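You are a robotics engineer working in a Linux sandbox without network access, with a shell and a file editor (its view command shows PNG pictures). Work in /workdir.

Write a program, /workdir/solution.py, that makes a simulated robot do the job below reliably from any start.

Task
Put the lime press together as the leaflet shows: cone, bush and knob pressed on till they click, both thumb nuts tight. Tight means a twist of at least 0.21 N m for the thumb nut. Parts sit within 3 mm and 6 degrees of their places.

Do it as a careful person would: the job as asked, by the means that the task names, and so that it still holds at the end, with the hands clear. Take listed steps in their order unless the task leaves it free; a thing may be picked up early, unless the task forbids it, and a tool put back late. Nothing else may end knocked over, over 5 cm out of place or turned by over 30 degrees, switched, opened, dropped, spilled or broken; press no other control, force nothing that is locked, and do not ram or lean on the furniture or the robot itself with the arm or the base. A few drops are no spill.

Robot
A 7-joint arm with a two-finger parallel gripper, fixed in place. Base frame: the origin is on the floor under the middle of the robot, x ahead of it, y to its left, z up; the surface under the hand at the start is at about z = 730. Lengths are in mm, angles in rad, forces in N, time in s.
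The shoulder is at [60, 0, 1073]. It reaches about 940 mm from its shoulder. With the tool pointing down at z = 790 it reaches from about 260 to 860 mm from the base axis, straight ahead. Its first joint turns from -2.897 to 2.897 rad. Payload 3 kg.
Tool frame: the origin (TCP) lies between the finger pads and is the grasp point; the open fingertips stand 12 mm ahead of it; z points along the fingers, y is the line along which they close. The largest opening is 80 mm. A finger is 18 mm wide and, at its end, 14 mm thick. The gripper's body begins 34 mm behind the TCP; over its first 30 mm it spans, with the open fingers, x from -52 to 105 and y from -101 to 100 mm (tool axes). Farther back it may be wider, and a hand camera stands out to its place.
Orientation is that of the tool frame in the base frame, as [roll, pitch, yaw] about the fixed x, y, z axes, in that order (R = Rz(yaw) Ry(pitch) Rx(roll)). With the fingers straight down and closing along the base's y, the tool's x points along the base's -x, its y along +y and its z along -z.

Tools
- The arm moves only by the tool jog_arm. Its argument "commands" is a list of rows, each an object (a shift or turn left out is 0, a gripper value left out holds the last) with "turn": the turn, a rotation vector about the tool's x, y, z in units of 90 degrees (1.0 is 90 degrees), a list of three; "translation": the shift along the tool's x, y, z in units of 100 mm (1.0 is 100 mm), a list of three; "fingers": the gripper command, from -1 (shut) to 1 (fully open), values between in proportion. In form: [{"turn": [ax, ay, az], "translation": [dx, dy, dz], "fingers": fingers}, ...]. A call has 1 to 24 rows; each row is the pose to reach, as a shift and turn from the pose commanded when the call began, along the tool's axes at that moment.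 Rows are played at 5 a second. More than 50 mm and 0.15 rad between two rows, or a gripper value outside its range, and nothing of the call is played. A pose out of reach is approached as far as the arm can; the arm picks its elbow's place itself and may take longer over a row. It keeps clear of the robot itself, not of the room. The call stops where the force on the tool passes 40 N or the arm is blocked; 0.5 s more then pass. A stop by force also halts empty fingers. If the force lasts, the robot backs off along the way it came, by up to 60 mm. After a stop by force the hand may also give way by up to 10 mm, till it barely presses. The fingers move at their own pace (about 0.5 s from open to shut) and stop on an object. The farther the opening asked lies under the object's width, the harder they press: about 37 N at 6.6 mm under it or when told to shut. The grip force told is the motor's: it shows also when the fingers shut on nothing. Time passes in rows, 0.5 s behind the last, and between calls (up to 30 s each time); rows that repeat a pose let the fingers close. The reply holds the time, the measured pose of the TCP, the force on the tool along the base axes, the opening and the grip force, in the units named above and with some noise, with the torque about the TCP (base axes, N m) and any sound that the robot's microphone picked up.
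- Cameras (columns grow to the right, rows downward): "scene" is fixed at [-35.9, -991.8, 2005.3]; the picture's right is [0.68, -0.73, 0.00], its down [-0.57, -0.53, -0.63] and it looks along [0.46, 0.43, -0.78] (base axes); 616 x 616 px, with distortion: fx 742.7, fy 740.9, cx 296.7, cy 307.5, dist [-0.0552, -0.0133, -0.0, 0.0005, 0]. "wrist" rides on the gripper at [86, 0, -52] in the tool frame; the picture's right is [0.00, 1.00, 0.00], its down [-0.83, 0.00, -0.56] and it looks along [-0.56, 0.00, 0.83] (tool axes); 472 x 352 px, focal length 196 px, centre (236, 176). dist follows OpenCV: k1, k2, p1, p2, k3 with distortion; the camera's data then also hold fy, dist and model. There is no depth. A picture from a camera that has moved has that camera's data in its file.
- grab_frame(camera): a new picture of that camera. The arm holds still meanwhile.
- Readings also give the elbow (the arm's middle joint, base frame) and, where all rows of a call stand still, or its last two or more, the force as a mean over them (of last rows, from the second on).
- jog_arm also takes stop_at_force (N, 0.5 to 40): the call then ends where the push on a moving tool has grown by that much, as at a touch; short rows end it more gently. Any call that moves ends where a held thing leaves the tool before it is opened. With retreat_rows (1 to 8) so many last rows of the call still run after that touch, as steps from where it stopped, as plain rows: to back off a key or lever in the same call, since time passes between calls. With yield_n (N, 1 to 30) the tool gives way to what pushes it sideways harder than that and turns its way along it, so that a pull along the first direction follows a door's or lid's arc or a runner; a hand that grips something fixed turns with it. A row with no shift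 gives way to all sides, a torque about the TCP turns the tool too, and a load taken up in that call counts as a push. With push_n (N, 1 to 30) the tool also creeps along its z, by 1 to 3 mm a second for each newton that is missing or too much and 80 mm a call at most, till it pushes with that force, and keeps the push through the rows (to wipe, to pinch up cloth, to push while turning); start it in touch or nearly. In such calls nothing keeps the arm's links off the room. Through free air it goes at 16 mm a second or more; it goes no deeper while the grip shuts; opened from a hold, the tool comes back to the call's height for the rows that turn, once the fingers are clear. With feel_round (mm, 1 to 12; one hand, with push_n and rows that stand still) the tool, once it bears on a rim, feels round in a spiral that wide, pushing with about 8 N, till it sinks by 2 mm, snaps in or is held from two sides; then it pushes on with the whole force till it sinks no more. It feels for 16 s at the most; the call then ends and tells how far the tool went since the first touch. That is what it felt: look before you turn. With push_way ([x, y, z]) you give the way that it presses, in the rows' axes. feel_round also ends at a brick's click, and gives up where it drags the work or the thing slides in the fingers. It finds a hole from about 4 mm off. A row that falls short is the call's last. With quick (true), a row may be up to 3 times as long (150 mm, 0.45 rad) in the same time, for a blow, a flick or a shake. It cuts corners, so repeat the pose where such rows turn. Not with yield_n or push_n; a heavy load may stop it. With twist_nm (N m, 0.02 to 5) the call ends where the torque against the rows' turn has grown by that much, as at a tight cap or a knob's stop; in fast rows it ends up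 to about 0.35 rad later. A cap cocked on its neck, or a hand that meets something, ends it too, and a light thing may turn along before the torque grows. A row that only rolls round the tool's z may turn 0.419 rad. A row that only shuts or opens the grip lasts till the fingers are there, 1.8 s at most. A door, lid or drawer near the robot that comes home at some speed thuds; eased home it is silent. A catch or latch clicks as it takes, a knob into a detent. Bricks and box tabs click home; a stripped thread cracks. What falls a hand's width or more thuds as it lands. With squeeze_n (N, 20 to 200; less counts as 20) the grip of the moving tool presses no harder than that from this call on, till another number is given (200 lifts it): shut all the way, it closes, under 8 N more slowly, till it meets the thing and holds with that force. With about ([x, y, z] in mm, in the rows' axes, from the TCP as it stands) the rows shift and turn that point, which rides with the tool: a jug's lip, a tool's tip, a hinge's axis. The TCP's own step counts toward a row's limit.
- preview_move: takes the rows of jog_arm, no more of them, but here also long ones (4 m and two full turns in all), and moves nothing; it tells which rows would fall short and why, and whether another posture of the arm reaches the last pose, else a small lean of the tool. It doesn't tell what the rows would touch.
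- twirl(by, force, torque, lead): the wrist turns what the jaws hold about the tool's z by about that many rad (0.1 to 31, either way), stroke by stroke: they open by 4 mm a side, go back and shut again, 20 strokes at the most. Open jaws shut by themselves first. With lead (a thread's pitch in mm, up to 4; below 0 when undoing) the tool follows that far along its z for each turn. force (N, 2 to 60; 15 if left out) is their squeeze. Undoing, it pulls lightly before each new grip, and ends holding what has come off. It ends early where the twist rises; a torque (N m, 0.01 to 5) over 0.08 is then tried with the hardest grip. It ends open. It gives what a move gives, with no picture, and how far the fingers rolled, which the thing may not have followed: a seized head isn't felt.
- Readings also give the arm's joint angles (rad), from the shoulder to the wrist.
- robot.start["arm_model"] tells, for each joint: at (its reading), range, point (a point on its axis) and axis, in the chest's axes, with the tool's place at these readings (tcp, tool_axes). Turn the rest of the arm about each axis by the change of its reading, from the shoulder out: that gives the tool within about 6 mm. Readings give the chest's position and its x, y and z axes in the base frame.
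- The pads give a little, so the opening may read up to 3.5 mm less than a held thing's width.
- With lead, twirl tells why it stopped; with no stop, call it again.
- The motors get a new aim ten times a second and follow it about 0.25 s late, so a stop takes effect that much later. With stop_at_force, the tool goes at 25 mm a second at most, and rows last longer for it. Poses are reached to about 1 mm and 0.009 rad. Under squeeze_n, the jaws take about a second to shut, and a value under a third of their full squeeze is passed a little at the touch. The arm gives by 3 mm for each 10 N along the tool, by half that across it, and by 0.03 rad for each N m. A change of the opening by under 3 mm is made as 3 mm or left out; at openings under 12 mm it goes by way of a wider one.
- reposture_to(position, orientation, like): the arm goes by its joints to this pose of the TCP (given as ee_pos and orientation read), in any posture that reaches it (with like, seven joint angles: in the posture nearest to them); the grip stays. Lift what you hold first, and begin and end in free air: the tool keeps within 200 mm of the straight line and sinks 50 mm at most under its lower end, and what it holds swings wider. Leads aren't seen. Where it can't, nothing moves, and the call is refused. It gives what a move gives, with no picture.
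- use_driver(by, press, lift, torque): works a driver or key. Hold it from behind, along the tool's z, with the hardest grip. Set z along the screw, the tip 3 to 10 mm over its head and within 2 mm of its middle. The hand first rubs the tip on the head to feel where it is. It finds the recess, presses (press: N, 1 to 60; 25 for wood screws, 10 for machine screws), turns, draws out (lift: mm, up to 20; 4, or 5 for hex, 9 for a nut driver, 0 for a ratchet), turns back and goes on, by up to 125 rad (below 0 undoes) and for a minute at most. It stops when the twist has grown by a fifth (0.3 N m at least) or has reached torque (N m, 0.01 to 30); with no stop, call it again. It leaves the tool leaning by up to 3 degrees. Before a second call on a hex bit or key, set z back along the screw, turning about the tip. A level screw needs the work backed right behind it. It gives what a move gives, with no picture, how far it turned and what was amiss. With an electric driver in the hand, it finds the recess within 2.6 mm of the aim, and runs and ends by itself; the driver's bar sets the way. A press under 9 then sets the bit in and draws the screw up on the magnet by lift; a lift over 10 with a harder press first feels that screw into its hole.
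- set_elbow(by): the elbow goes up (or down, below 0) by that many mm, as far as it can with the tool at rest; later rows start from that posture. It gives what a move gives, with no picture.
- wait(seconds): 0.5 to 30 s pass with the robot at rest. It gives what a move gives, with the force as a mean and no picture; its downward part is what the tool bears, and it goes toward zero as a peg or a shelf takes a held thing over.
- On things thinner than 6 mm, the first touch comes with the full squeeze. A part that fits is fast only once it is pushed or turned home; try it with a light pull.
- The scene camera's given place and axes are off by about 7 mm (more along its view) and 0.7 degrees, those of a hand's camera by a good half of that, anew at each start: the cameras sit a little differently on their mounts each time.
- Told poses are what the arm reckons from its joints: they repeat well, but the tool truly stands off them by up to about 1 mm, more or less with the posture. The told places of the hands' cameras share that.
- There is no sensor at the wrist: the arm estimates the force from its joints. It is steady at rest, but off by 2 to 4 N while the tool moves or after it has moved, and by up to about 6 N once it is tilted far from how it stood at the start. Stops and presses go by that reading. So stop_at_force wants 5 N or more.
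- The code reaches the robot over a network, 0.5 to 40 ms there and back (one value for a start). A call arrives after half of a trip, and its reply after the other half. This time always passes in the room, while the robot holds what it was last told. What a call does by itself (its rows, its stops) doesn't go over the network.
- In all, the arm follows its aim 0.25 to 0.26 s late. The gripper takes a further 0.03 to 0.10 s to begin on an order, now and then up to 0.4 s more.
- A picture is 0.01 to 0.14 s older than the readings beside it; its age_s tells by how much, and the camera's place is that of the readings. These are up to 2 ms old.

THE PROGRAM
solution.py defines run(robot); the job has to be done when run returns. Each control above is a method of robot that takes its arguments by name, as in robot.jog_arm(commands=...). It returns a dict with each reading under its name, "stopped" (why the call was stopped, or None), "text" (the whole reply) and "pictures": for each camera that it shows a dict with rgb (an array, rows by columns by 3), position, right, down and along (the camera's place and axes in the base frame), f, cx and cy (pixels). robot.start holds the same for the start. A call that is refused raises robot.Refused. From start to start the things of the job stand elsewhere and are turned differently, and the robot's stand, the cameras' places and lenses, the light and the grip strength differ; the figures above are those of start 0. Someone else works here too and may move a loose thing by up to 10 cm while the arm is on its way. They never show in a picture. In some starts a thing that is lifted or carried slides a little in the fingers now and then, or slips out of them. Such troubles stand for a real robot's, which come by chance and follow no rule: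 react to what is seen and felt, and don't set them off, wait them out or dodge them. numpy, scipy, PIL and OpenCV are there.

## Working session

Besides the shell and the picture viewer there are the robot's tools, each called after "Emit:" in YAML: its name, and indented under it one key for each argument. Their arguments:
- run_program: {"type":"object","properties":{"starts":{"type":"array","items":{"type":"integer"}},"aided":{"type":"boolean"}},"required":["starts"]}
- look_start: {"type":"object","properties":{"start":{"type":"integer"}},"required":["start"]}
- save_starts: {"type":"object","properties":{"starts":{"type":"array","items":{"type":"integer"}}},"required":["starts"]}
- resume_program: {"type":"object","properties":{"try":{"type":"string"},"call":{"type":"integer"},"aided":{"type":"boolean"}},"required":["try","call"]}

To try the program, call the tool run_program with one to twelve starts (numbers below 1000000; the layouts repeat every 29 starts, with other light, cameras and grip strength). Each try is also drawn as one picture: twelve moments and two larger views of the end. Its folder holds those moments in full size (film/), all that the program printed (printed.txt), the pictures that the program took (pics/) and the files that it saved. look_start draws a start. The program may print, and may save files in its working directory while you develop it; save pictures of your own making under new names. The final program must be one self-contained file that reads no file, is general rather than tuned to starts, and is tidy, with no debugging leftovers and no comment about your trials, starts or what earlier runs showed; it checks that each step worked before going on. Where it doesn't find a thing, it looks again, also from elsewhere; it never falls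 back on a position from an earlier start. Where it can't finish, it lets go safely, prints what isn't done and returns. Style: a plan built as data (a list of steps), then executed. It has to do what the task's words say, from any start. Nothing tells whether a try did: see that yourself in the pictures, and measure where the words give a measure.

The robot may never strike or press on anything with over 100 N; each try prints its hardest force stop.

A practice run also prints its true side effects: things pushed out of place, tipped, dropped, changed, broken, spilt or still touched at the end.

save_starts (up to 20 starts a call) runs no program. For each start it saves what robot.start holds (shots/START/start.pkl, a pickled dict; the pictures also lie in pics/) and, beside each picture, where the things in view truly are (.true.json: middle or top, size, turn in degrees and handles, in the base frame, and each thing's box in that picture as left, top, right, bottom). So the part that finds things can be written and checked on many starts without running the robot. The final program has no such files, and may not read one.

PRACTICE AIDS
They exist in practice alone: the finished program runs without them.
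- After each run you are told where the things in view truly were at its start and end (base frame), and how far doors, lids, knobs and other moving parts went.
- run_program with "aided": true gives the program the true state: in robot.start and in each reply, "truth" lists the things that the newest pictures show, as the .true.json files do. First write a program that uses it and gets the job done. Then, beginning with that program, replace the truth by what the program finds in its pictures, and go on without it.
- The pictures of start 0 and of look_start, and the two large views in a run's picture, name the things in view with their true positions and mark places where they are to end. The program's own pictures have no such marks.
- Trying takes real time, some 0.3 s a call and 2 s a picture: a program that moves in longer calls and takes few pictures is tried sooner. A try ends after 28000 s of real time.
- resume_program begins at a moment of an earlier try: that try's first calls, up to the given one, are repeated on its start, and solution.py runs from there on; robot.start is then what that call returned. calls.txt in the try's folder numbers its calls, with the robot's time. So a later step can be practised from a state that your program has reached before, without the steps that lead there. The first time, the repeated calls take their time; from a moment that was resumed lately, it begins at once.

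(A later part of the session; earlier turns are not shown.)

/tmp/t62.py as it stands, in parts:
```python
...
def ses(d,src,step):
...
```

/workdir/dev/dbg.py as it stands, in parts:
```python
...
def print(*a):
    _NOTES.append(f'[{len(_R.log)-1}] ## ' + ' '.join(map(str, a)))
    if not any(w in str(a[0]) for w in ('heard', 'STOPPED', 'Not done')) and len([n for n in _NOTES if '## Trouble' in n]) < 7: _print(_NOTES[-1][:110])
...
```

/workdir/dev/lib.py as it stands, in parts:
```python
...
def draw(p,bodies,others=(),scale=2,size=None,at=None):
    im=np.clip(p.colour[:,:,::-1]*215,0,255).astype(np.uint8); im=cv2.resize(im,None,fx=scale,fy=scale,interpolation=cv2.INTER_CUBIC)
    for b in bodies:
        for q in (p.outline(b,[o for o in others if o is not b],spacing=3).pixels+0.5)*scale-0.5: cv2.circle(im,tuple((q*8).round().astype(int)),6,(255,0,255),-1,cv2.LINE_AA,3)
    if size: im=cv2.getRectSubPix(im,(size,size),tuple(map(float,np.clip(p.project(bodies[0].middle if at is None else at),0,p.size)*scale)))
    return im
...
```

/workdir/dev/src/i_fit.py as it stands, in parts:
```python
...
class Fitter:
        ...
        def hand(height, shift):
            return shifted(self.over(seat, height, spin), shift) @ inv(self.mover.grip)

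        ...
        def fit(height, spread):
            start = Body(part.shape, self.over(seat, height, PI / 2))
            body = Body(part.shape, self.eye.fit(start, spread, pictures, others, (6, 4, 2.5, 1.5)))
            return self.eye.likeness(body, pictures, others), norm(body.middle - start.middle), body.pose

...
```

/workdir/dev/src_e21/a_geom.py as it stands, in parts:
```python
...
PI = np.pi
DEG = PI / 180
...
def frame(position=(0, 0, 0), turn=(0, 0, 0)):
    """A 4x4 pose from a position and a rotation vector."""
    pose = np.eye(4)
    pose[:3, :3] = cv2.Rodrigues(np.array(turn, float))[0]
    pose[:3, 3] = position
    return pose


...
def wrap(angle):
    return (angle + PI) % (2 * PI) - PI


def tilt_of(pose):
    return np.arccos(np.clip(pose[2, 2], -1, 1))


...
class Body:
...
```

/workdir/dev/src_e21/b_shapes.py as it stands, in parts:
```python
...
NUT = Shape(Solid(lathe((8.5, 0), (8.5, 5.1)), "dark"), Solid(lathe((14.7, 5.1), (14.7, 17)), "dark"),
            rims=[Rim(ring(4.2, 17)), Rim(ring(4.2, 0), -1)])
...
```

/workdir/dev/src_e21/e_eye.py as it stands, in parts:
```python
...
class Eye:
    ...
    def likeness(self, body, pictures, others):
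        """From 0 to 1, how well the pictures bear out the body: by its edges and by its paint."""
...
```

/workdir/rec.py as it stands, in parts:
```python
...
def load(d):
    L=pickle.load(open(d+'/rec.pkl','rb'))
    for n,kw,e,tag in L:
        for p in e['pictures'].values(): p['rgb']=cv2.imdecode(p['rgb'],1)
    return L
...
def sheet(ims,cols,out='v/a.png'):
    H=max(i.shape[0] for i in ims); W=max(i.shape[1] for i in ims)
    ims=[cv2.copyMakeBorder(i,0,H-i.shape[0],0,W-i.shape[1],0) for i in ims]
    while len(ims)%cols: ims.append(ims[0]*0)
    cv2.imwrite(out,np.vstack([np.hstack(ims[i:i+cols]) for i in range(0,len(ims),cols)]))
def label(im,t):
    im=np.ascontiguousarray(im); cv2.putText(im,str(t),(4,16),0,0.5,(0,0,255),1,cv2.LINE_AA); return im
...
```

```bash
cd /workdir; cut -c1-150 runs/084_start2084/notes.txt | awk -F'[][]' '$2>=310 && $2<=333'; cut -c1-150 runs/084_start2084/notes.txt | awk -F'[][]' '$2>=360 && $2<=364'; cat > /tmp/t87.py <<'EOF'
exec(open('/tmp/t62.py').read().split("if __name__")[0])
f,L,pic,idx=ses('runs/084_start2084','084_start2084',8)
I=[i for i in idx if 312<i<336]; print(I)
g=frame((2.4,.6,20.6),(0,PI,0)); ims=[]
for i in I[:2]:
    p=pic(i); ims.append(label(draw(p,[],scale=6,size=400,at=np.array([520,-91,742.])),str(i)))
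p=pic(330); b=Body(NUT,p.hand@g); ims.append(draw(p,[],scale=4,size=400,at=b.middle)); ims.append(draw(p,[b],scale=4,size=400))
for z in (14,17,20):
  for t in (-12,-6,0,6,12):
    b=Body(NUT,p.hand@frame((2.4,0,z),(0,PI+t*DEG,0))); b=Body(NUT,f.eye.fit(b,(3,.4,3,0,.1,0),[p],[],(6,4,2.5,1.5))); r=inv(p.hand)@b.pose
    print(z,t,round(f.eye.likeness(b,[p],[]),2),r[:3,3],round(wrap(np.arctan2(r[0,2],r[2,2])-PI)/DEG,1))
sheet(ims,4)
EOF
python3 /tmp/t87.py; python3 -c "
import json;d=json.load(open('/workdir/shots/25/pics/000_scene.true.json'));d=d if isinstance(d,list) else list(d.values())[0];print([(t['centre'],t.get('tilt')) for t in d if 'nut' in t['name']])"
```

```text
[311] stock 0.69 0.68 [0.06 0.08]
[315] inspect thumb nut 0.45 [520.2 -90.8 740.7] t30
[320] hover 0.41 [-0.45  0.3   0.77] cost 2.52 lean 26
[323] gap 29.8
[325] grip [0.29 0.27 0.27 0.03 0.03] [ 3.02 -0.   20.63  0.05] [ 2.24  0.58 20.63  0.05]
[329] line up 45 drop 0 cost 2.16
[330] grip [0.26 0.19 0.19 0.21 0.06] [ 2.24  0.58 20.63  0.05] [ 2.51  0.67 20.63  0.05]
[330] mate 0.92 [-0.16 -0.16]
[332] insert [-0.15 -0.19] short by 6.5 [-3.4, -1.3, 1.8]
[333] pushed 6.2 [-4.9, -0.7, 8.0]
[360] grip [0.25 0.22 0.21 0.2  0.06] [ 2.2   0.32 20.63  0.05] [ 1.96  0.12 20.63  0.05]
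[360] mate 0.92 [-0.18 -0.15]
[362] insert [-0.89  0.54] short by 5.3 [-1.8, 1.4, 1.4]
[363] pushed 2.1 [-4.9, 3.4, 8.0]
[313, 315, 320, 325, 330, 335]
14 -12 0.15 [8.37 0.98 8.47] -20.8
14 -6 0.15 [8.58 0.5  9.49] -8.4
14 0 0.15 [8.43 0.42 9.67] -7.5
14 6 0.15 [8.74 0.41 9.73] -5.5
14 12 0.16 [10.22 -0.16 12.53] 14.4
17 -12 0.33 [-1.43 -0.59 20.67] -11.6
17 -6 0.32 [-0.91 -0.59 20.87] -8.8
17 0 0.32 [-0.71 -0.63 21.01] -7.4
17 6 0.23 [ 2.05 -0.54 18.78] -0.9
17 12 0.2 [ 3.52 -0.55 17.71] 2.2
20 -12 0.32 [-1.24 -0.61 21.25] -8.3
20 -6 0.31 [-0.84 -0.63 21.22] -7.1
20 0 0.31 [-0.6  -0.64 21.17] -6.4
20 6 0.31 [-0.38 -0.67 21.06] -6.0
20 12 0.31 [ 0.04 -0.7  20.87] -5.4Traceback (most recent call last):
  File "<string>", line 2, in <module>
    import json;d=json.load(open('/workdir/shots/25/pics/000_scene.true.json'));d=d if isinstance(d,list) else list(d.values())[0];print([(t['centre'],t.get('tilt')) for t in d if 'nut' in t['name']])
                                                                                                                                                                               ^
TypeError: 'float' object is not iterable
```

View /workdir/v/a.png

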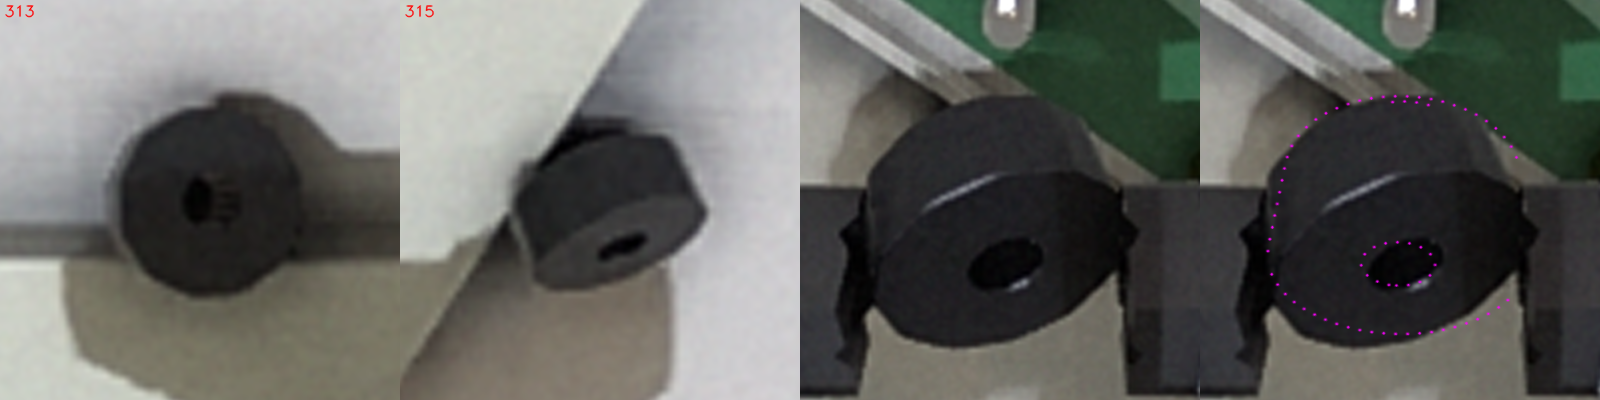

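```bash
cd /workdir; cat > /tmp/t88.py <<'EOF'
exec(open('/tmp/t62.py').read().split("if __name__")[0])
from multiprocessing import Pool
def job(d):
    f,L,pic,idx=ses(d,d[5:],0); N=open(d+'/notes.txt').read().split('\n'); out=[]; cur=None
    for k,l in enumerate(N):
        m=re.match(r'\[(\d+)\] inspect (.*?) \d',l)
        if m: cur=m[2]
        m=re.match(r'\[(\d+)\] gap',l)
        if not m: continue
        i=next(j for j in idx if j>int(m[1]))
        if i>int(m[1])+3: continue
        part=next(p for p in f.bench.parts if p.name==cur); p=pic(i)
        nxt=N[k+1]
        if 'stage' in nxt or (nxt.startswith(f'[{i}] grip') and 'stage' in N[k+2]+N[k+3]) or 'Trouble' in nxt: continue
        g=frame((0,0,part.hold),(0,PI,0))
        if nxt.startswith(f'[{i}] grip'):
            v=np.array(re.findall(r'\[([^\[\]]*)\]',nxt)[2].split(),float); g=frame(v[:3],(0,PI+v[3]*DEG,0))
        res=[]; spin=0 if part.round else .004
        for spread,reaches in (((1.5,.4,0,0,0,spin),(4,2.5,1.5)),((4,.4,4,0,.2,spin),(10,6,4,2.5,1.5)),((4,1,4,.2,.2,spin),(10,6,4,2.5,1.5))):
            b=Body(part.shape,f.eye.fit(Body(part.shape,p.hand@g),spread,[p],[],reaches)); r=inv(p.hand)@b.pose
            res+=[f.eye.likeness(b,[p],[]),(PI-tilt_of(r))/DEG]
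        out.append((d[-4:],i,cur,np.round(res,2)))
    return out
with Pool(6) as P: R=sum(P.map(job,sorted(glob.glob('runs/07[56]_*')+glob.glob('runs/084_*'))),[])
print(len(R))
for r in R:
    if r[3][4]*.75>r[3][0]*.9 or r[3][5]>6: print(*r)
EOF
nproc; time python3 /tmp/t88.py
```

```text
2
336
1073 42 cup [0.61 0.   0.77 0.43 0.77 0.43]
1073 167 cross bar [0.63 0.   0.8  0.04 0.79 0.72]
1074 42 cup [0.6  0.   0.78 0.03 0.78 0.18]
1074 170 cross bar [0.67 0.   0.81 0.04 0.81 1.33]
1074 381 knob [0.66 0.   0.9  0.03 0.9  0.11]
1075 64 cup [0.51 0.   0.64 0.26 0.65 0.27]
1076 69 cup [0.48 0.   0.63 1.14 0.63 1.11]
1076 242 cross bar [0.39 0.11 0.72 5.87 0.72 6.44]
1076 461 knob [0.66 0.   0.87 0.01 0.87 0.4 ]
1078 41 cup [0.52 0.   0.69 0.58 0.71 0.65]
1078 74 sieve [0.41 0.11 0.54 3.91 0.54 4.05]
1078 227 cross bar [0.13 0.   0.75 0.01 0.76 0.91]
1080 41 cup [0.49 0.11 0.68 0.2  0.68 0.2 ]
1080 178 cross bar [0.67 0.   0.82 0.35 0.83 0.8 ]
1081 42 cup [0.48 0.11 0.69 0.   0.69 0.05]
1081 177 cross bar [0.59 0.11 0.71 0.37 0.73 0.49]
1081 209 bush [0.64 0.   0.77 2.03 0.77 2.02]
1091 86 sieve [0.51 0.   0.68 0.08 0.69 0.39]
1091 296 thumb nut [0.71 0.   0.87 0.27 0.88 0.35]
1091 351 thumb nut [0.73 0.   0.91 0.51 0.91 0.55]
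1093 66 cup [0.42 0.06 0.68 0.15 0.68 0.17]
1093 341 cross bar [0.51 0.   0.61 0.21 0.61 7.28]
1093 533 knob [0.72 0.   0.89 0.17 0.89 0.2 ]
1096 66 cup [0.46 0.23 0.56 0.19 0.6  0.44]
1096 128 cone [0.52 0.11 0.65 0.81 0.65 0.79]
1096 233 cross bar [0.52 0.   0.73 0.05 0.73 0.06]
1096 276 cross bar [0.58 0.17 0.74 0.24 0.74 0.24]
1096 316 cross bar [0.5  0.   0.73 0.13 0.74 0.15]
1096 356 cross bar [0.53 0.   0.73 0.   0.73 0.36]
1096 399 cross bar [0.42 0.   0.76 0.12 0.76 0.19]
1096 439 cross bar [0.52 0.   0.76 0.14 0.76 0.28]
1096 479 cross bar [0.5  0.   0.74 0.08 0.74 0.45]
1096 522 cross bar [0.6  0.   0.74 0.06 0.73 0.82]
1096 562 cross bar [0.62 0.   0.76 0.05 0.76 0.34]
1098 42 cup [0.51 0.   0.71 0.46 0.7  0.46]
1098 72 sieve [0.56 0.   0.68 0.4  0.68 0.38]
1098 137 plunger [0.68 0.   0.8  0.24 0.82 0.71]
1098 320 thumb nut [ 0.34  0.05  0.4   6.    0.77 14.95]
1098 471 knob [0.63 0.   0.77 0.04 0.78 0.63]
1101 46 cup [0.51 0.   0.8  0.17 0.8  0.2 ]
1101 161 plunger [0.67 0.23 0.83 0.57 0.84 0.57]
1101 424 knob [0.63 0.   0.87 0.14 0.88 0.2 ]
1077 73 sieve [0.44 0.   0.55 0.55 0.55 0.62]
1079 64 cup [0.48 0.   0.65 0.26 0.67 0.39]
1079 182 cross bar [0.52 0.   0.72 0.44 0.72 0.67]
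1079 376 knob [0.62 0.   0.81 0.19 0.81 0.32]
1082 67 cup [0.48 0.17 0.6  1.37 0.6  1.38]
1082 225 cross bar [0.46 0.   0.61 0.26 0.61 3.51]
1083 72 sieve [0.46 0.   0.64 3.58 0.68 4.44]
1083 268 thumb nut [0.56 0.23 0.79 0.15 0.79 0.48]
1083 335 thumb nut [0.68 0.   0.87 0.14 0.87 0.32]
1083 425 knob [0.29 0.24 0.4  4.81 0.65 7.64]
1084 42 cup [0.49 0.   0.69 0.24 0.71 0.37]
1084 71 sieve [0.49 0.11 0.67 0.2  0.67 0.2 ]
1084 163 cross bar [0.45 0.   0.8  0.51 0.8  0.63]
1084 349 thumb nut [0.73 0.   0.91 0.47 0.91 0.46]
1085 40 cup [0.53 0.   0.78 0.32 0.78 0.33]
1085 182 cross bar [0.55 0.   0.74 0.02 0.74 0.66]
1085 438 knob [0.63 0.   0.88 0.27 0.88 0.28]
1090 40 cup [0.47 0.11 0.74 0.61 0.74 0.61]
1090 151 plunger [0.63 0.   0.69 0.34 0.81 0.59]
1090 202 cross bar [0.61 0.11 0.79 0.   0.79 0.13]
1090 399 knob [0.61 0.11 0.8  0.02 0.8  0.12]
1096 66 cup [0.49 0.17 0.59 0.19 0.61 0.39]
1096 193 cross bar [0.44 0.11 0.57 0.07 0.57 0.33]
1096 225 bush [0.79 0.23 1.   0.91 1.   0.91]
1096 439 knob [0.5  0.   0.72 0.52 0.71 0.57]
2017 40 cup [0.58 0.23 0.82 0.05 0.82 0.11]
2017 218 cross bar [0.65 0.   0.81 0.21 0.81 0.31]
2021 67 cup [0.46 0.11 0.71 0.64 0.71 0.65]
2021 297 cross bar [0.47 0.   0.72 0.18 0.72 2.05]
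2021 496 knob [0.66 0.23 0.85 0.33 0.85 0.35]
2048 40 cup [0.52 0.06 0.66 0.77 0.67 0.78]
2048 364 knob [0.47 0.11 0.58 0.06 0.58 0.31]
2051 40 cup [0.35 0.   0.53 0.79 0.53 0.83]
2053 65 cup [0.44 0.11 0.65 0.45 0.66 0.5 ]
2053 492 knob [0.64 0.11 0.89 0.38 0.88 0.38]
2061 65 cup [0.55 0.11 0.71 0.5  0.73 0.57]
2061 449 knob [0.69 0.23 0.92 0.17 0.92 0.18]
2062 69 cup [0.43 0.   0.56 0.97 0.56 0.97]
2062 220 cross bar [0.58 0.   0.71 0.19 0.71 0.2 ]
2075 40 cup [0.61 0.   0.8  0.27 0.8  0.27]
2075 118 sieve [0.38 0.   0.6  2.75 0.66 1.61]
2075 262 cross bar [0.55 0.   0.78 0.18 0.78 0.23]
2075 393 thumb nut [0.69 0.   0.87 0.48 0.87 0.48]
2084 41 cup [0.43 0.   0.64 0.55 0.66 0.59]
2084 184 cross bar [0.43 0.11 0.7  0.1  0.7  1.61]
2084 325 thumb nut [ 0.29  0.05  0.38  6.88  0.86 16.71]
2084 478 knob [0.6  0.   0.79 0.17 0.8  0.53]
2099 41 cup [0.46 0.   0.65 0.54 0.66 0.58]
2099 157 cross bar [0.63 0.   0.8  0.31 0.81 0.81]
real	0m20.249s
user	0m38.029s
sys	0m1.671s
```

```bash
cd /workdir && ls dev dev/src && wc -l dev/src/*.py
```

```text
dev:
b7.sh
b8.sh
b9.sh
base0.py
base1.py
cal017.pkl
cam0.py
collect.py
dbg.py
e1.py
e13.py
e14.py
e15.py
e16.py
e2.py
e3.py
e4.py
e5.py
e5a.py
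e6.py
e7.py
e8.py
e9.py
final_048.py
final_063.py
fit0.py
idx.pkl
lib.py
log0.py
mkidx.py
rec.py
sol_030.py
sol_031.py
src
src_034
src_035
src_044
src_048
src_063
src_e19
src_e20
src_e21
src_v1
sub.py
x1.py
x10.py
x2.py
x3.py
x4.py
x5.py
x6.py
x7.py
x8.py
x9.py

dev/src:
a_geom.py
b_shapes.py
c_arm.py
d_move.py
e_eye.py
f_find.py
g_scout.py
h_hands.py
i_fit.py
j_plan.py
  189 dev/src/a_geom.py
  143 dev/src/b_shapes.py
  154 dev/src/c_arm.py
  166 dev/src/d_move.py
  281 dev/src/e_eye.py
  149 dev/src/f_find.py
  151 dev/src/g_scout.py
  349 dev/src/h_hands.py
  230 dev/src/i_fit.py
   75 dev/src/j_plan.py
 1887 total
```

```bash
cd /workdir && cat dev/src/h_hands.py
```

```text
# ---------------------------------------------------------------- handling parts

class Hands:
    """Picks parts up and sets them down."""

    LEANS = -55 * DEG, 28 * DEG
    STRAIGHT = 3 * DEG
    DRAG_PUSH = 8

    def __init__(self, scout):
        self.scout, self.mover, self.arm = scout, scout.mover, scout.arm
        self.bench, self.eye = scout.bench, scout.eye
        self.stand_place = None

    @staticmethod
    def opening(part):
        return min(80, max(part.width + 16, 34))

    def grasps(self, part):
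        """Tool poses that grip the part, and their costs: least where it needs no second grip."""
        tilt, axes = tilt_of(part.pose), shifted(part.pose, -part.pose[:3, 3])
        spins, twists, asides = (0, PI), (0,), (0, 4, -4) if np.sin(tilt) > 0.14 else (0,)
        if part.round:
            axes = frame(turn=heading(part.pose[:3, 2]) * UP) @ frame(turn=(0, tilt, 0))
            spins, twists = np.arange(24) * PI / 12, (0, 8, -8, 16, -16) if np.sin(tilt) > 0.14 else (0,)
        goals, costs = [], []
        for spin, twist, skew in product(spins, np.multiply(twists, DEG), np.arange(-175, 180, 7) * DEG):
            hand = axes @ frame(turn=spin * UP) @ frame(turn=(twist, 0, 0)) @ hand_frame((0, 0, 0), 0, skew)
            roll = abs(hand[2, 1])
            if tilt_of(hand) < 109 * DEG or roll > 0.52:
                continue
            heights, back = ((part.hold,), 0) if abs(skew) < 30 * DEG else (part.waists, 4)
            left = abs(skew - np.clip(skew, *self.LEANS))
            cost = 0.5 * abs(skew) + 6 * left + 4 * abs(twist) + 3 * roll
            for (rank, height), span, rise, aside in product(enumerate(heights), part.spans, (0, 2, 4, 7), asides):
                point = apply(part.pose, (span, 0, height)) + rise * UP + apply(hand, (aside, 0, -back))
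                goals.append(shifted(hand, point))
                costs.append(cost + 2 * bool(skew or span) + 0.15 * (rise + abs(aside)) + 0.5 * rank + abs(span) / 35)
        return goals, costs

    def grasp(self, part, limit=np.inf):
        """The best approach for gripping the part, or None."""
        goals, costs = self.grasps(part)
        if not goals:
            return None
        rises = part.top + 50 - np.array(goals)[:, 2, 3]
        near = [part] + [body for body in self.bench.press if body.distance(part.middle[None])[0] < 35]
        return self.mover.choose(goals, costs, self.opening(part), rises, close=near, limit=limit)

    def reach_for(self, part, approach):
        """Goes to the hover pose and looks once more; tells how far the part is from where it was seen."""
        self.mover.travel(approach)
        likeness, pose = self.scout.finder.recheck(part, [self.eye.snap()])
        shift = Body(part.shape, pose).middle - part.middle
        note('hover', round(likeness, 2), shift, 'cost', round(approach.cost, 2), 'lean', round((PI - tilt_of(approach.goal)) / DEG))
        if likeness < 0.2 or norm(shift) > 5:
            part.pose = part.pose if part.seat else None
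            raise Trouble(f"the {part.name} isn't where it was")
        part.pose = pose
        self.mover.slide(shifted(approach.hover, shift))
        return shift

    def pick(self, part, approach):
        if approach is None:
            raise Trouble(f"the {part.name} can't be reached")
        self.arm.set_gap(self.opening(part))
        if not self.mover.feel(shifted(approach.goal, self.reach_for(part, approach)), 10, within=4):
            raise Trouble(f"the fingers met something on the way to the {part.name}")
        self.arm.set_gap(0)
        note('gap', self.arm.gap)
        if not part.width - 7 < self.arm.gap < part.width + 4:
            self.arm.set_gap(self.opening(part))
            part.pose = None
            raise Trouble(f"the fingers missed the {part.name}")
        self.hold(part)
        tops = [body.top for body in self.bench.press if body.distance(part.middle[None])[0] < 6]
        if not self.mover.feel(shifted(self.arm.aim, (30 + max([part.top, *tops]) - part.top) * UP), 14):
            self.release()
            raise Trouble(f"the {part.name} is stuck")
        self.check_grip(self.eye.snap())

    def crowding(self, part, spots):
        """Roughly how hard it would be to grip the part at each of the spots."""
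        spots = np.array(spots)
        room = np.min([body.distance(spots, 200) for body in self.mover.obstacles(but=[part])], axis=0)
        far = norm((spots - self.mover.linkage.shoulder)[:, :2], axis=1)
        return 2 * ramp(room, 160, 30) + 3 * ramp(far, 660, 860)

    def can_slide(self, part, shift):
        """Tells whether the part can go along the bench, or off what it rests on, past everything else."""
        way = np.array([shifted(part.pose, step + 7 * UP) for step in spaced(0.3 * shift, shift, 10)])
        level = self.bench.levels(part.middle + shift) == self.bench.levels(part.middle)
        return level and clearance(way, self.mover.obstacles(but=[part]), part.shape.points).min() > 4

    def pulls(self, part):
        """Shifts by which the part can be slid, the best first, and whether any of them frees it."""
        start, lengths = part.pose, (2.4 * part.shape.girth,) if part.rolls else (40, 80, 120)
        options = [[self.crowding(part, [part.middle + pull])[0], pull]
                   for length in lengths for pull in ring(length, 0, count=16) if self.can_slide(part, pull)]
        options, frees = sorted(options, key=lambda option: option[0])[:12], False
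        for option in options:
            part.pose = shifted(start, option[1])
            approach = self.grasp(part, limit=4)
            option[0] += approach.cost if approach else 5
            frees = frees or approach is not None
        part.pose = start
        return [pull for _, pull in sorted(options, key=lambda option: option[0])], frees

    def put_aside(self, part):
        """Sets a loose part down at the front of the board."""
        self.scout.inspect(part)
        self.pick(part, self.grasp(part))
        self.stage(back=-60 - part.shape.radius)

    def make_room(self, part):
        """Moves the nearest loose neighbour of the part away; tells whether there was one to move."""
        others = self.bench.things(but=[part, *self.bench.press])
        gaps = {other: part.distance(apply(other.pose, other.shape.points)).min() for other in others}
        for other in sorted(others, key=gaps.get):
            if gaps[other] < 90 and self.grasp(other):
                self.put_aside(other)
                return True
        return False

    def in_way(self, shift, but):
        """The loose parts that the stand would run into."""
        way = np.array([shifted(self.bench.stand.pose, step) for step in spaced(0.1 * shift, shift, 10)])
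        others = self.bench.things(but=[but, *self.bench.press])
        return [other for other in others if clearance(way, [other], STAND.points).min() < 3]

    def slide_stand(self, shift, past=None):
        """Slides the stand sideways by a post, best the leading one, held low down so that it doesn't tip."""
        for other in self.in_way(shift, past):
            self.put_aside(other)
        stand = self.bench.stand
        self.scout.track_press(self.scout.look_at(stand))
        ways = product((-POST_Y, POST_Y), (60, 75, 90), np.arange(24) * PI / 12, (-80, -70, -60))
        goals = [hand_frame(apply(stand.pose, (0, y, z)), yaw, lean * DEG) for y, z, yaw, lean in ways]
        spots = np.array(goals)[:, :3, 3] - stand.pose[:3, 3]
        costs = spots[:, 2] / 50 + (spots @ shift < 0)
        approach = self.mover.choose(goals, costs, 80, STUD_TOP + 40 - spots[:, 2], self.bench.press, onward=shift)
        if approach is None:
            raise Trouble("the stand can't be reached")
        self.arm.set_gap(80)
        self.mover.travel(approach)
        if not self.mover.feel(approach.goal, 12, within=3):
            raise Trouble("the fingers met something on the way to the stand")
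        self.arm.set_gap(0)
        self.mover.slide(shifted(self.arm.aim, 2 * UP))
        held, start = self.arm.gap > 7, self.arm.pose
        arrived = held and self.mover.feel(shifted(self.arm.aim, shift), 30, within=10)
        note('slid', shift, held, arrived, self.arm.gap, self.arm.state['contact_force'], self.arm.state['stopped'], (inv(stand.pose) @ approach.goal)[:3, 2:].ravel())
        moved = (self.arm.pose - start)[:3, 3] * (1, 1, 0)
        self.bench.move_press(shifted(stand.pose, moved))
        self.mover.slide(shifted(self.arm.aim, -2 * UP))
        self.arm.set_gap(80)
        self.mover.slide(shifted(approach.hover, moved))
        self.scout.track_press(self.scout.look_at(stand))
        if not arrived:
            raise Trouble("the stand doesn't slide")

    def uncover(self, part):
        """Slides the stand aside if the part lies behind it; tells whether it did."""
        stand = self.bench.stand
        behind, across, _ = apply(inv(stand.pose), part.middle)
        if behind < 60 or abs(across) > 150:
            return False
        shifts = [(across + side * 210) * self.bench.site[:3, 1] for side in (-1, 1)]
        if self.stand_place is None:
            self.stand_place = stand.middle
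        self.slide_stand(min(shifts, key=lambda shift: norm(shift) + 150 * len(self.in_way(shift, part))), past=part)
        return True

    def restore_stand(self):
        """Slides the stand back to where it stood, if it has been slid aside."""
        if self.stand_place is not None and norm(self.stand_place - self.bench.stand.middle) > 15:
            self.slide_stand((self.stand_place - self.bench.stand.middle) * (1, 1, 0))
        self.stand_place = None

    def touches(self, part, pull):
        """Tool poses with the shut fingertips on the part, where the pull won't tip it, and their costs."""
        if part.round:
            offsets = [-0.5 * part.shape.girth * pull / norm(pull)]
        else:
            offsets = [along * part.pose[:3, 0] for along in (-25, 25, -48, 48)]
        goals, costs = [], []
        for yaw, lean, roll in product(np.arange(24) * PI / 12, (-45, -30, -15, 0, 10, 20, 28), range(-30, 31, 10)):
            hand = hand_frame((0, 0, 0), yaw, lean * DEG, roll * DEG)
            edge = apply(hand, FINGER_POINTS)
            edge = edge[edge[:, 2] < edge[:, 2].min() + 0.1].mean(0)
            for offset in offsets:
                spot = apply(part.pose, part.shape.belly) + offset + 100 * UP
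                spot[2] -= min(part.entry(spot, -UP[None])[0], 100)
                goals.append(shifted(hand, spot + 2 * UP - edge))
                costs.append(norm(offset) / 60 + abs(lean) / 40 + abs(roll) / 20)
        return goals, costs

    def draw_out(self, part, pulls):
        """Slides the part, with the fingertips on its top, by the first of the pulls that the arm can make, if any."""
        for pull in pulls:
            approach = self.mover.choose(*self.touches(part, pull), 0, 50, close=[part], onward=pull)
            if approach:
                break
        else:
            return False
        self.arm.set_gap(0)
        goal = shifted(approach.goal, self.reach_for(part, approach))
        self.mover.slide(shifted(goal, 12 * UP))
        if self.mover.feel(shifted(goal, -16 * UP), 6):
            raise Trouble(f"the fingertips missed the {part.name}")
        note('draw', pull, self.arm.pose[:3, 3] - goal[:3, 3], self.arm.state['contact_force'])
        self.arm.push_down(self.DRAG_PUSH)
        note('pressing', self.arm.state['contact_force'], self.arm.pose[:3, 3])
        self.arm.push_down(self.DRAG_PUSH, pull)
        note('drawn', self.arm.state['contact_force'], self.arm.pose[:3, 3], self.arm.state['stopped'])
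        part.pose = shifted(part.pose, 0.6 * pull if part.rolls else pull)
        self.mover.failures.append(approach.goal)
        self.mover.slide(shifted(self.arm.aim, 40 * UP))
        return True

    def topple(self, part):
        """Pushes a bar that stands on its edge over onto a face, if there is room; tells whether it did."""
        if part.round or abs(part.pose[2, 1]) < 0.7:
            return False
        pushes = [side * part.pose[:3, 2] * (1, 1, 0) for side in (-36, 36)]
        for push in sorted(pushes, key=lambda push: self.crowding(part, [part.middle + push])[0]):
            spot = part.middle - 0.7 * push + (FINGERTIP + 11) * UP
            ways = list(product(np.arange(24) * PI / 12, np.arange(-30, 31, 15) * DEG))
            goals, costs = [hand_frame(spot, *way) for way in ways], [abs(lean) for _, lean in ways]
            approach = self.mover.choose(goals, costs, 0, 50, close=[part], onward=push)
            if approach and self.can_slide(part, push):
                self.arm.set_gap(0)
                goal = shifted(approach.goal, self.reach_for(part, approach))
                if self.mover.feel(goal):
                    self.mover.feel(shifted(goal, push))
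                self.mover.slide(shifted(self.arm.aim, 40 * UP))
                return True
        return False

    def bring_in_reach(self, part, turn):
        """Does what it can for a part that can't be gripped where it lies, in another way at each turn."""
        pulls, frees = self.pulls(part)
        draw, clear = partial(self.draw_out, pulls=pulls[turn:] + pulls[:turn]), self.make_room
        remedies = [draw, clear] if frees else [clear, draw]
        remedies.insert(2 if turn < 4 else 0, self.uncover)
        if not any(remedy(part) for remedy in (self.topple, *remedies)):
            raise Trouble(f"the {part.name} can't be reached")

    def hold(self, part):
        """Takes the part as the load: centred and squared between the pads."""
        grip = inv(self.arm.pose) @ part.pose
        tilt = np.arctan2(grip[0, 2], grip[2, 2])
        middle = apply(grip, part.shape.middle) * (1, 0, 1)
        self.mover.load = part
        self.mover.grip = frame(middle, (0, tilt, 0)) @ frame(-part.shape.middle)

    @property
    def skew(self):
        """How far the load is turned in the fingers from hanging straight."""
        return PI - tilt_of(self.mover.grip)

    def check_grip(self, picture):
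        """Measures where the load sits in the fingers, allowing that it may have slid or turned."""
        part = self.mover.load
        part.pose = picture.hand @ self.mover.grip
        spin, far = 0 if part.round else 0.004, (10, 6, 4, 2.5, 1.5)
        slack = np.ptp(part.shape.points[:, 2]) - part.hold + FINGERTIP
        guesses = [(1, 0, (1.5, 0.4, 0, 0, 0, spin), (4, 2.5, 1.5)), (0.75, 0, (4, 0.4, 4, 0, 0.2, spin), far)]
        guesses += [(0.85, slid, (0.2, 0.4, 4, 0, 0.01, spin), far) for slid in np.arange(0, slack, 7)]
        fits = []
        for chance, slid, spread, reaches in guesses:
            start = Body(part.shape, shifted(part.pose, -slid * UP))
            body = Body(part.shape, self.eye.fit(start, spread, [picture], [], reaches))
            aside = norm((body.middle - part.middle)[:2])
            fits.append(((chance - 0.25 * ramp(aside, 1.8, 3)) * self.eye.likeness(body, [picture], []), body))
        likeness, body = max(fits, key=lambda fit: fit[0])
        note('grip', np.round([f[0] for f in fits], 2), *(np.r_[(inv(picture.hand) @ p)[:3, 3], wrap(np.arctan2(*(inv(picture.hand) @ p)[[0, 2], 2]) - PI) / DEG] for p in (part.pose, body.pose))) if body is not fits[0][1] or likeness < 0.45 else None
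        if likeness > 0.1:
            part.pose, self.mover.grip = body.pose, inv(picture.hand) @ body.pose
        picture.blinds.append(Body(part.shape, part.pose))

    def release(self):
        part = self.mover.load
        part.pose, self.mover.load = self.arm.pose @ self.mover.grip, None
        self.arm.set_gap(min(80, part.width + 12))

    def stage(self, back=-20):
        """Sets the load down on a free spot, no farther back than given, as near to upright as it can."""
        self.check_grip(self.eye.snap())
        part, grip, site = self.mover.load, self.mover.grip, self.bench.site
        spots = apply(site, lattice(np.arange(-150, back, 30), np.arange(-330, 331, 30), [10])).reshape(-1, 3)
        room = np.min([body.distance(spots, 200) for body in self.mover.obstacles()], axis=0) - part.shape.radius
        prices = 2 * ramp(room, 130, 20) + norm(spots - self.arm.pose[:3, 3], axis=1) / 600
        prices += 3 * ramp(norm(spots[:, :2], axis=1), 700, 800) + 10 * (room < 20)
        straight = np.arctan2(-grip[0, 2], -grip[2, 2])
        rests = (0, 0), (PI / 2, 4), (-PI / 2, 4), (PI, 8)
        misses = np.arange(-20, 21, 4) * DEG if part.round else (0,)
        goals, costs = [], []
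        for i, yaw, (rest, price), miss in product(np.argsort(prices)[:8], np.arange(8) * PI / 4, rests, misses):
            lean = wrap(straight + rest + miss)
            if abs(lean) < 75 * DEG:
                hand = hand_frame((0, 0, 0), yaw, lean)
                points = np.vstack([apply(hand @ grip, part.shape.points), apply(hand, FINGER_POINTS) - 0.5 * UP])
                foot = (*apply(hand @ grip, part.shape.middle)[:2], points[:, 2].min())
                goals.append(shifted(hand, (*spots[i, :2], self.bench.top + 0.5) - np.array(foot)))
                costs.append(prices[i] + price + 9 * abs(miss))
        approach = self.mover.choose(goals, costs, min(80, part.width + 12), 25, least=8) if goals else None
        if approach is None:
            raise Trouble(f"there is no place to set the {part.name} down")
        note('stage', approach.goal[:3, 3], 'cost', round(approach.cost, 2), 'tilt', round(tilt_of(approach.goal @ grip) / DEG))
        self.mover.travel(approach)
        self.mover.feel(approach.goal, 6)
        self.release()
        self.mover.slide(shifted(self.arm.aim, 40 * UP))

    def turn_over(self, part):
        """Turns a part over whose two faces look alike, standing it on its end in between."""
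        self.scout.inspect(part)
        part.pose = part.pose @ frame(2 * part.shape.middle, (PI, 0, 0))
        for _ in range(4):
            if tilt_of(part.pose) > PI / 4:
                self.pick(part, self.grasp(part))
                self.stage()

    def let_go(self):
        """Lowers the load till it rests on whatever is below, and leaves it there."""
        self.mover.feel(shifted(self.arm.aim, (self.bench.top - self.arm.aim[2, 3]) * UP))
        self.release()
        self.mover.slide(shifted(self.arm.aim, 60 * UP))

    def fetch(self, part):
        """Gets the part to hang straight in the fingers, setting it down in between if need be."""
        for turn in range(8):
            self.scout.inspect(part)
            approach = self.grasp(part)
            if approach is None:
                self.bring_in_reach(part, turn)
                continue
            self.pick(part, approach)
            if self.stand_place is not None:
                self.stage(back=-60 - part.shape.radius)
                self.restore_stand()
            elif self.skew > 2 * self.STRAIGHT or abs(apply(self.mover.grip, part.hold * UP)[0]) > 15:
                self.stage()
            else:
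                return
        raise Trouble(f"the {part.name} can't be gripped upright")
```

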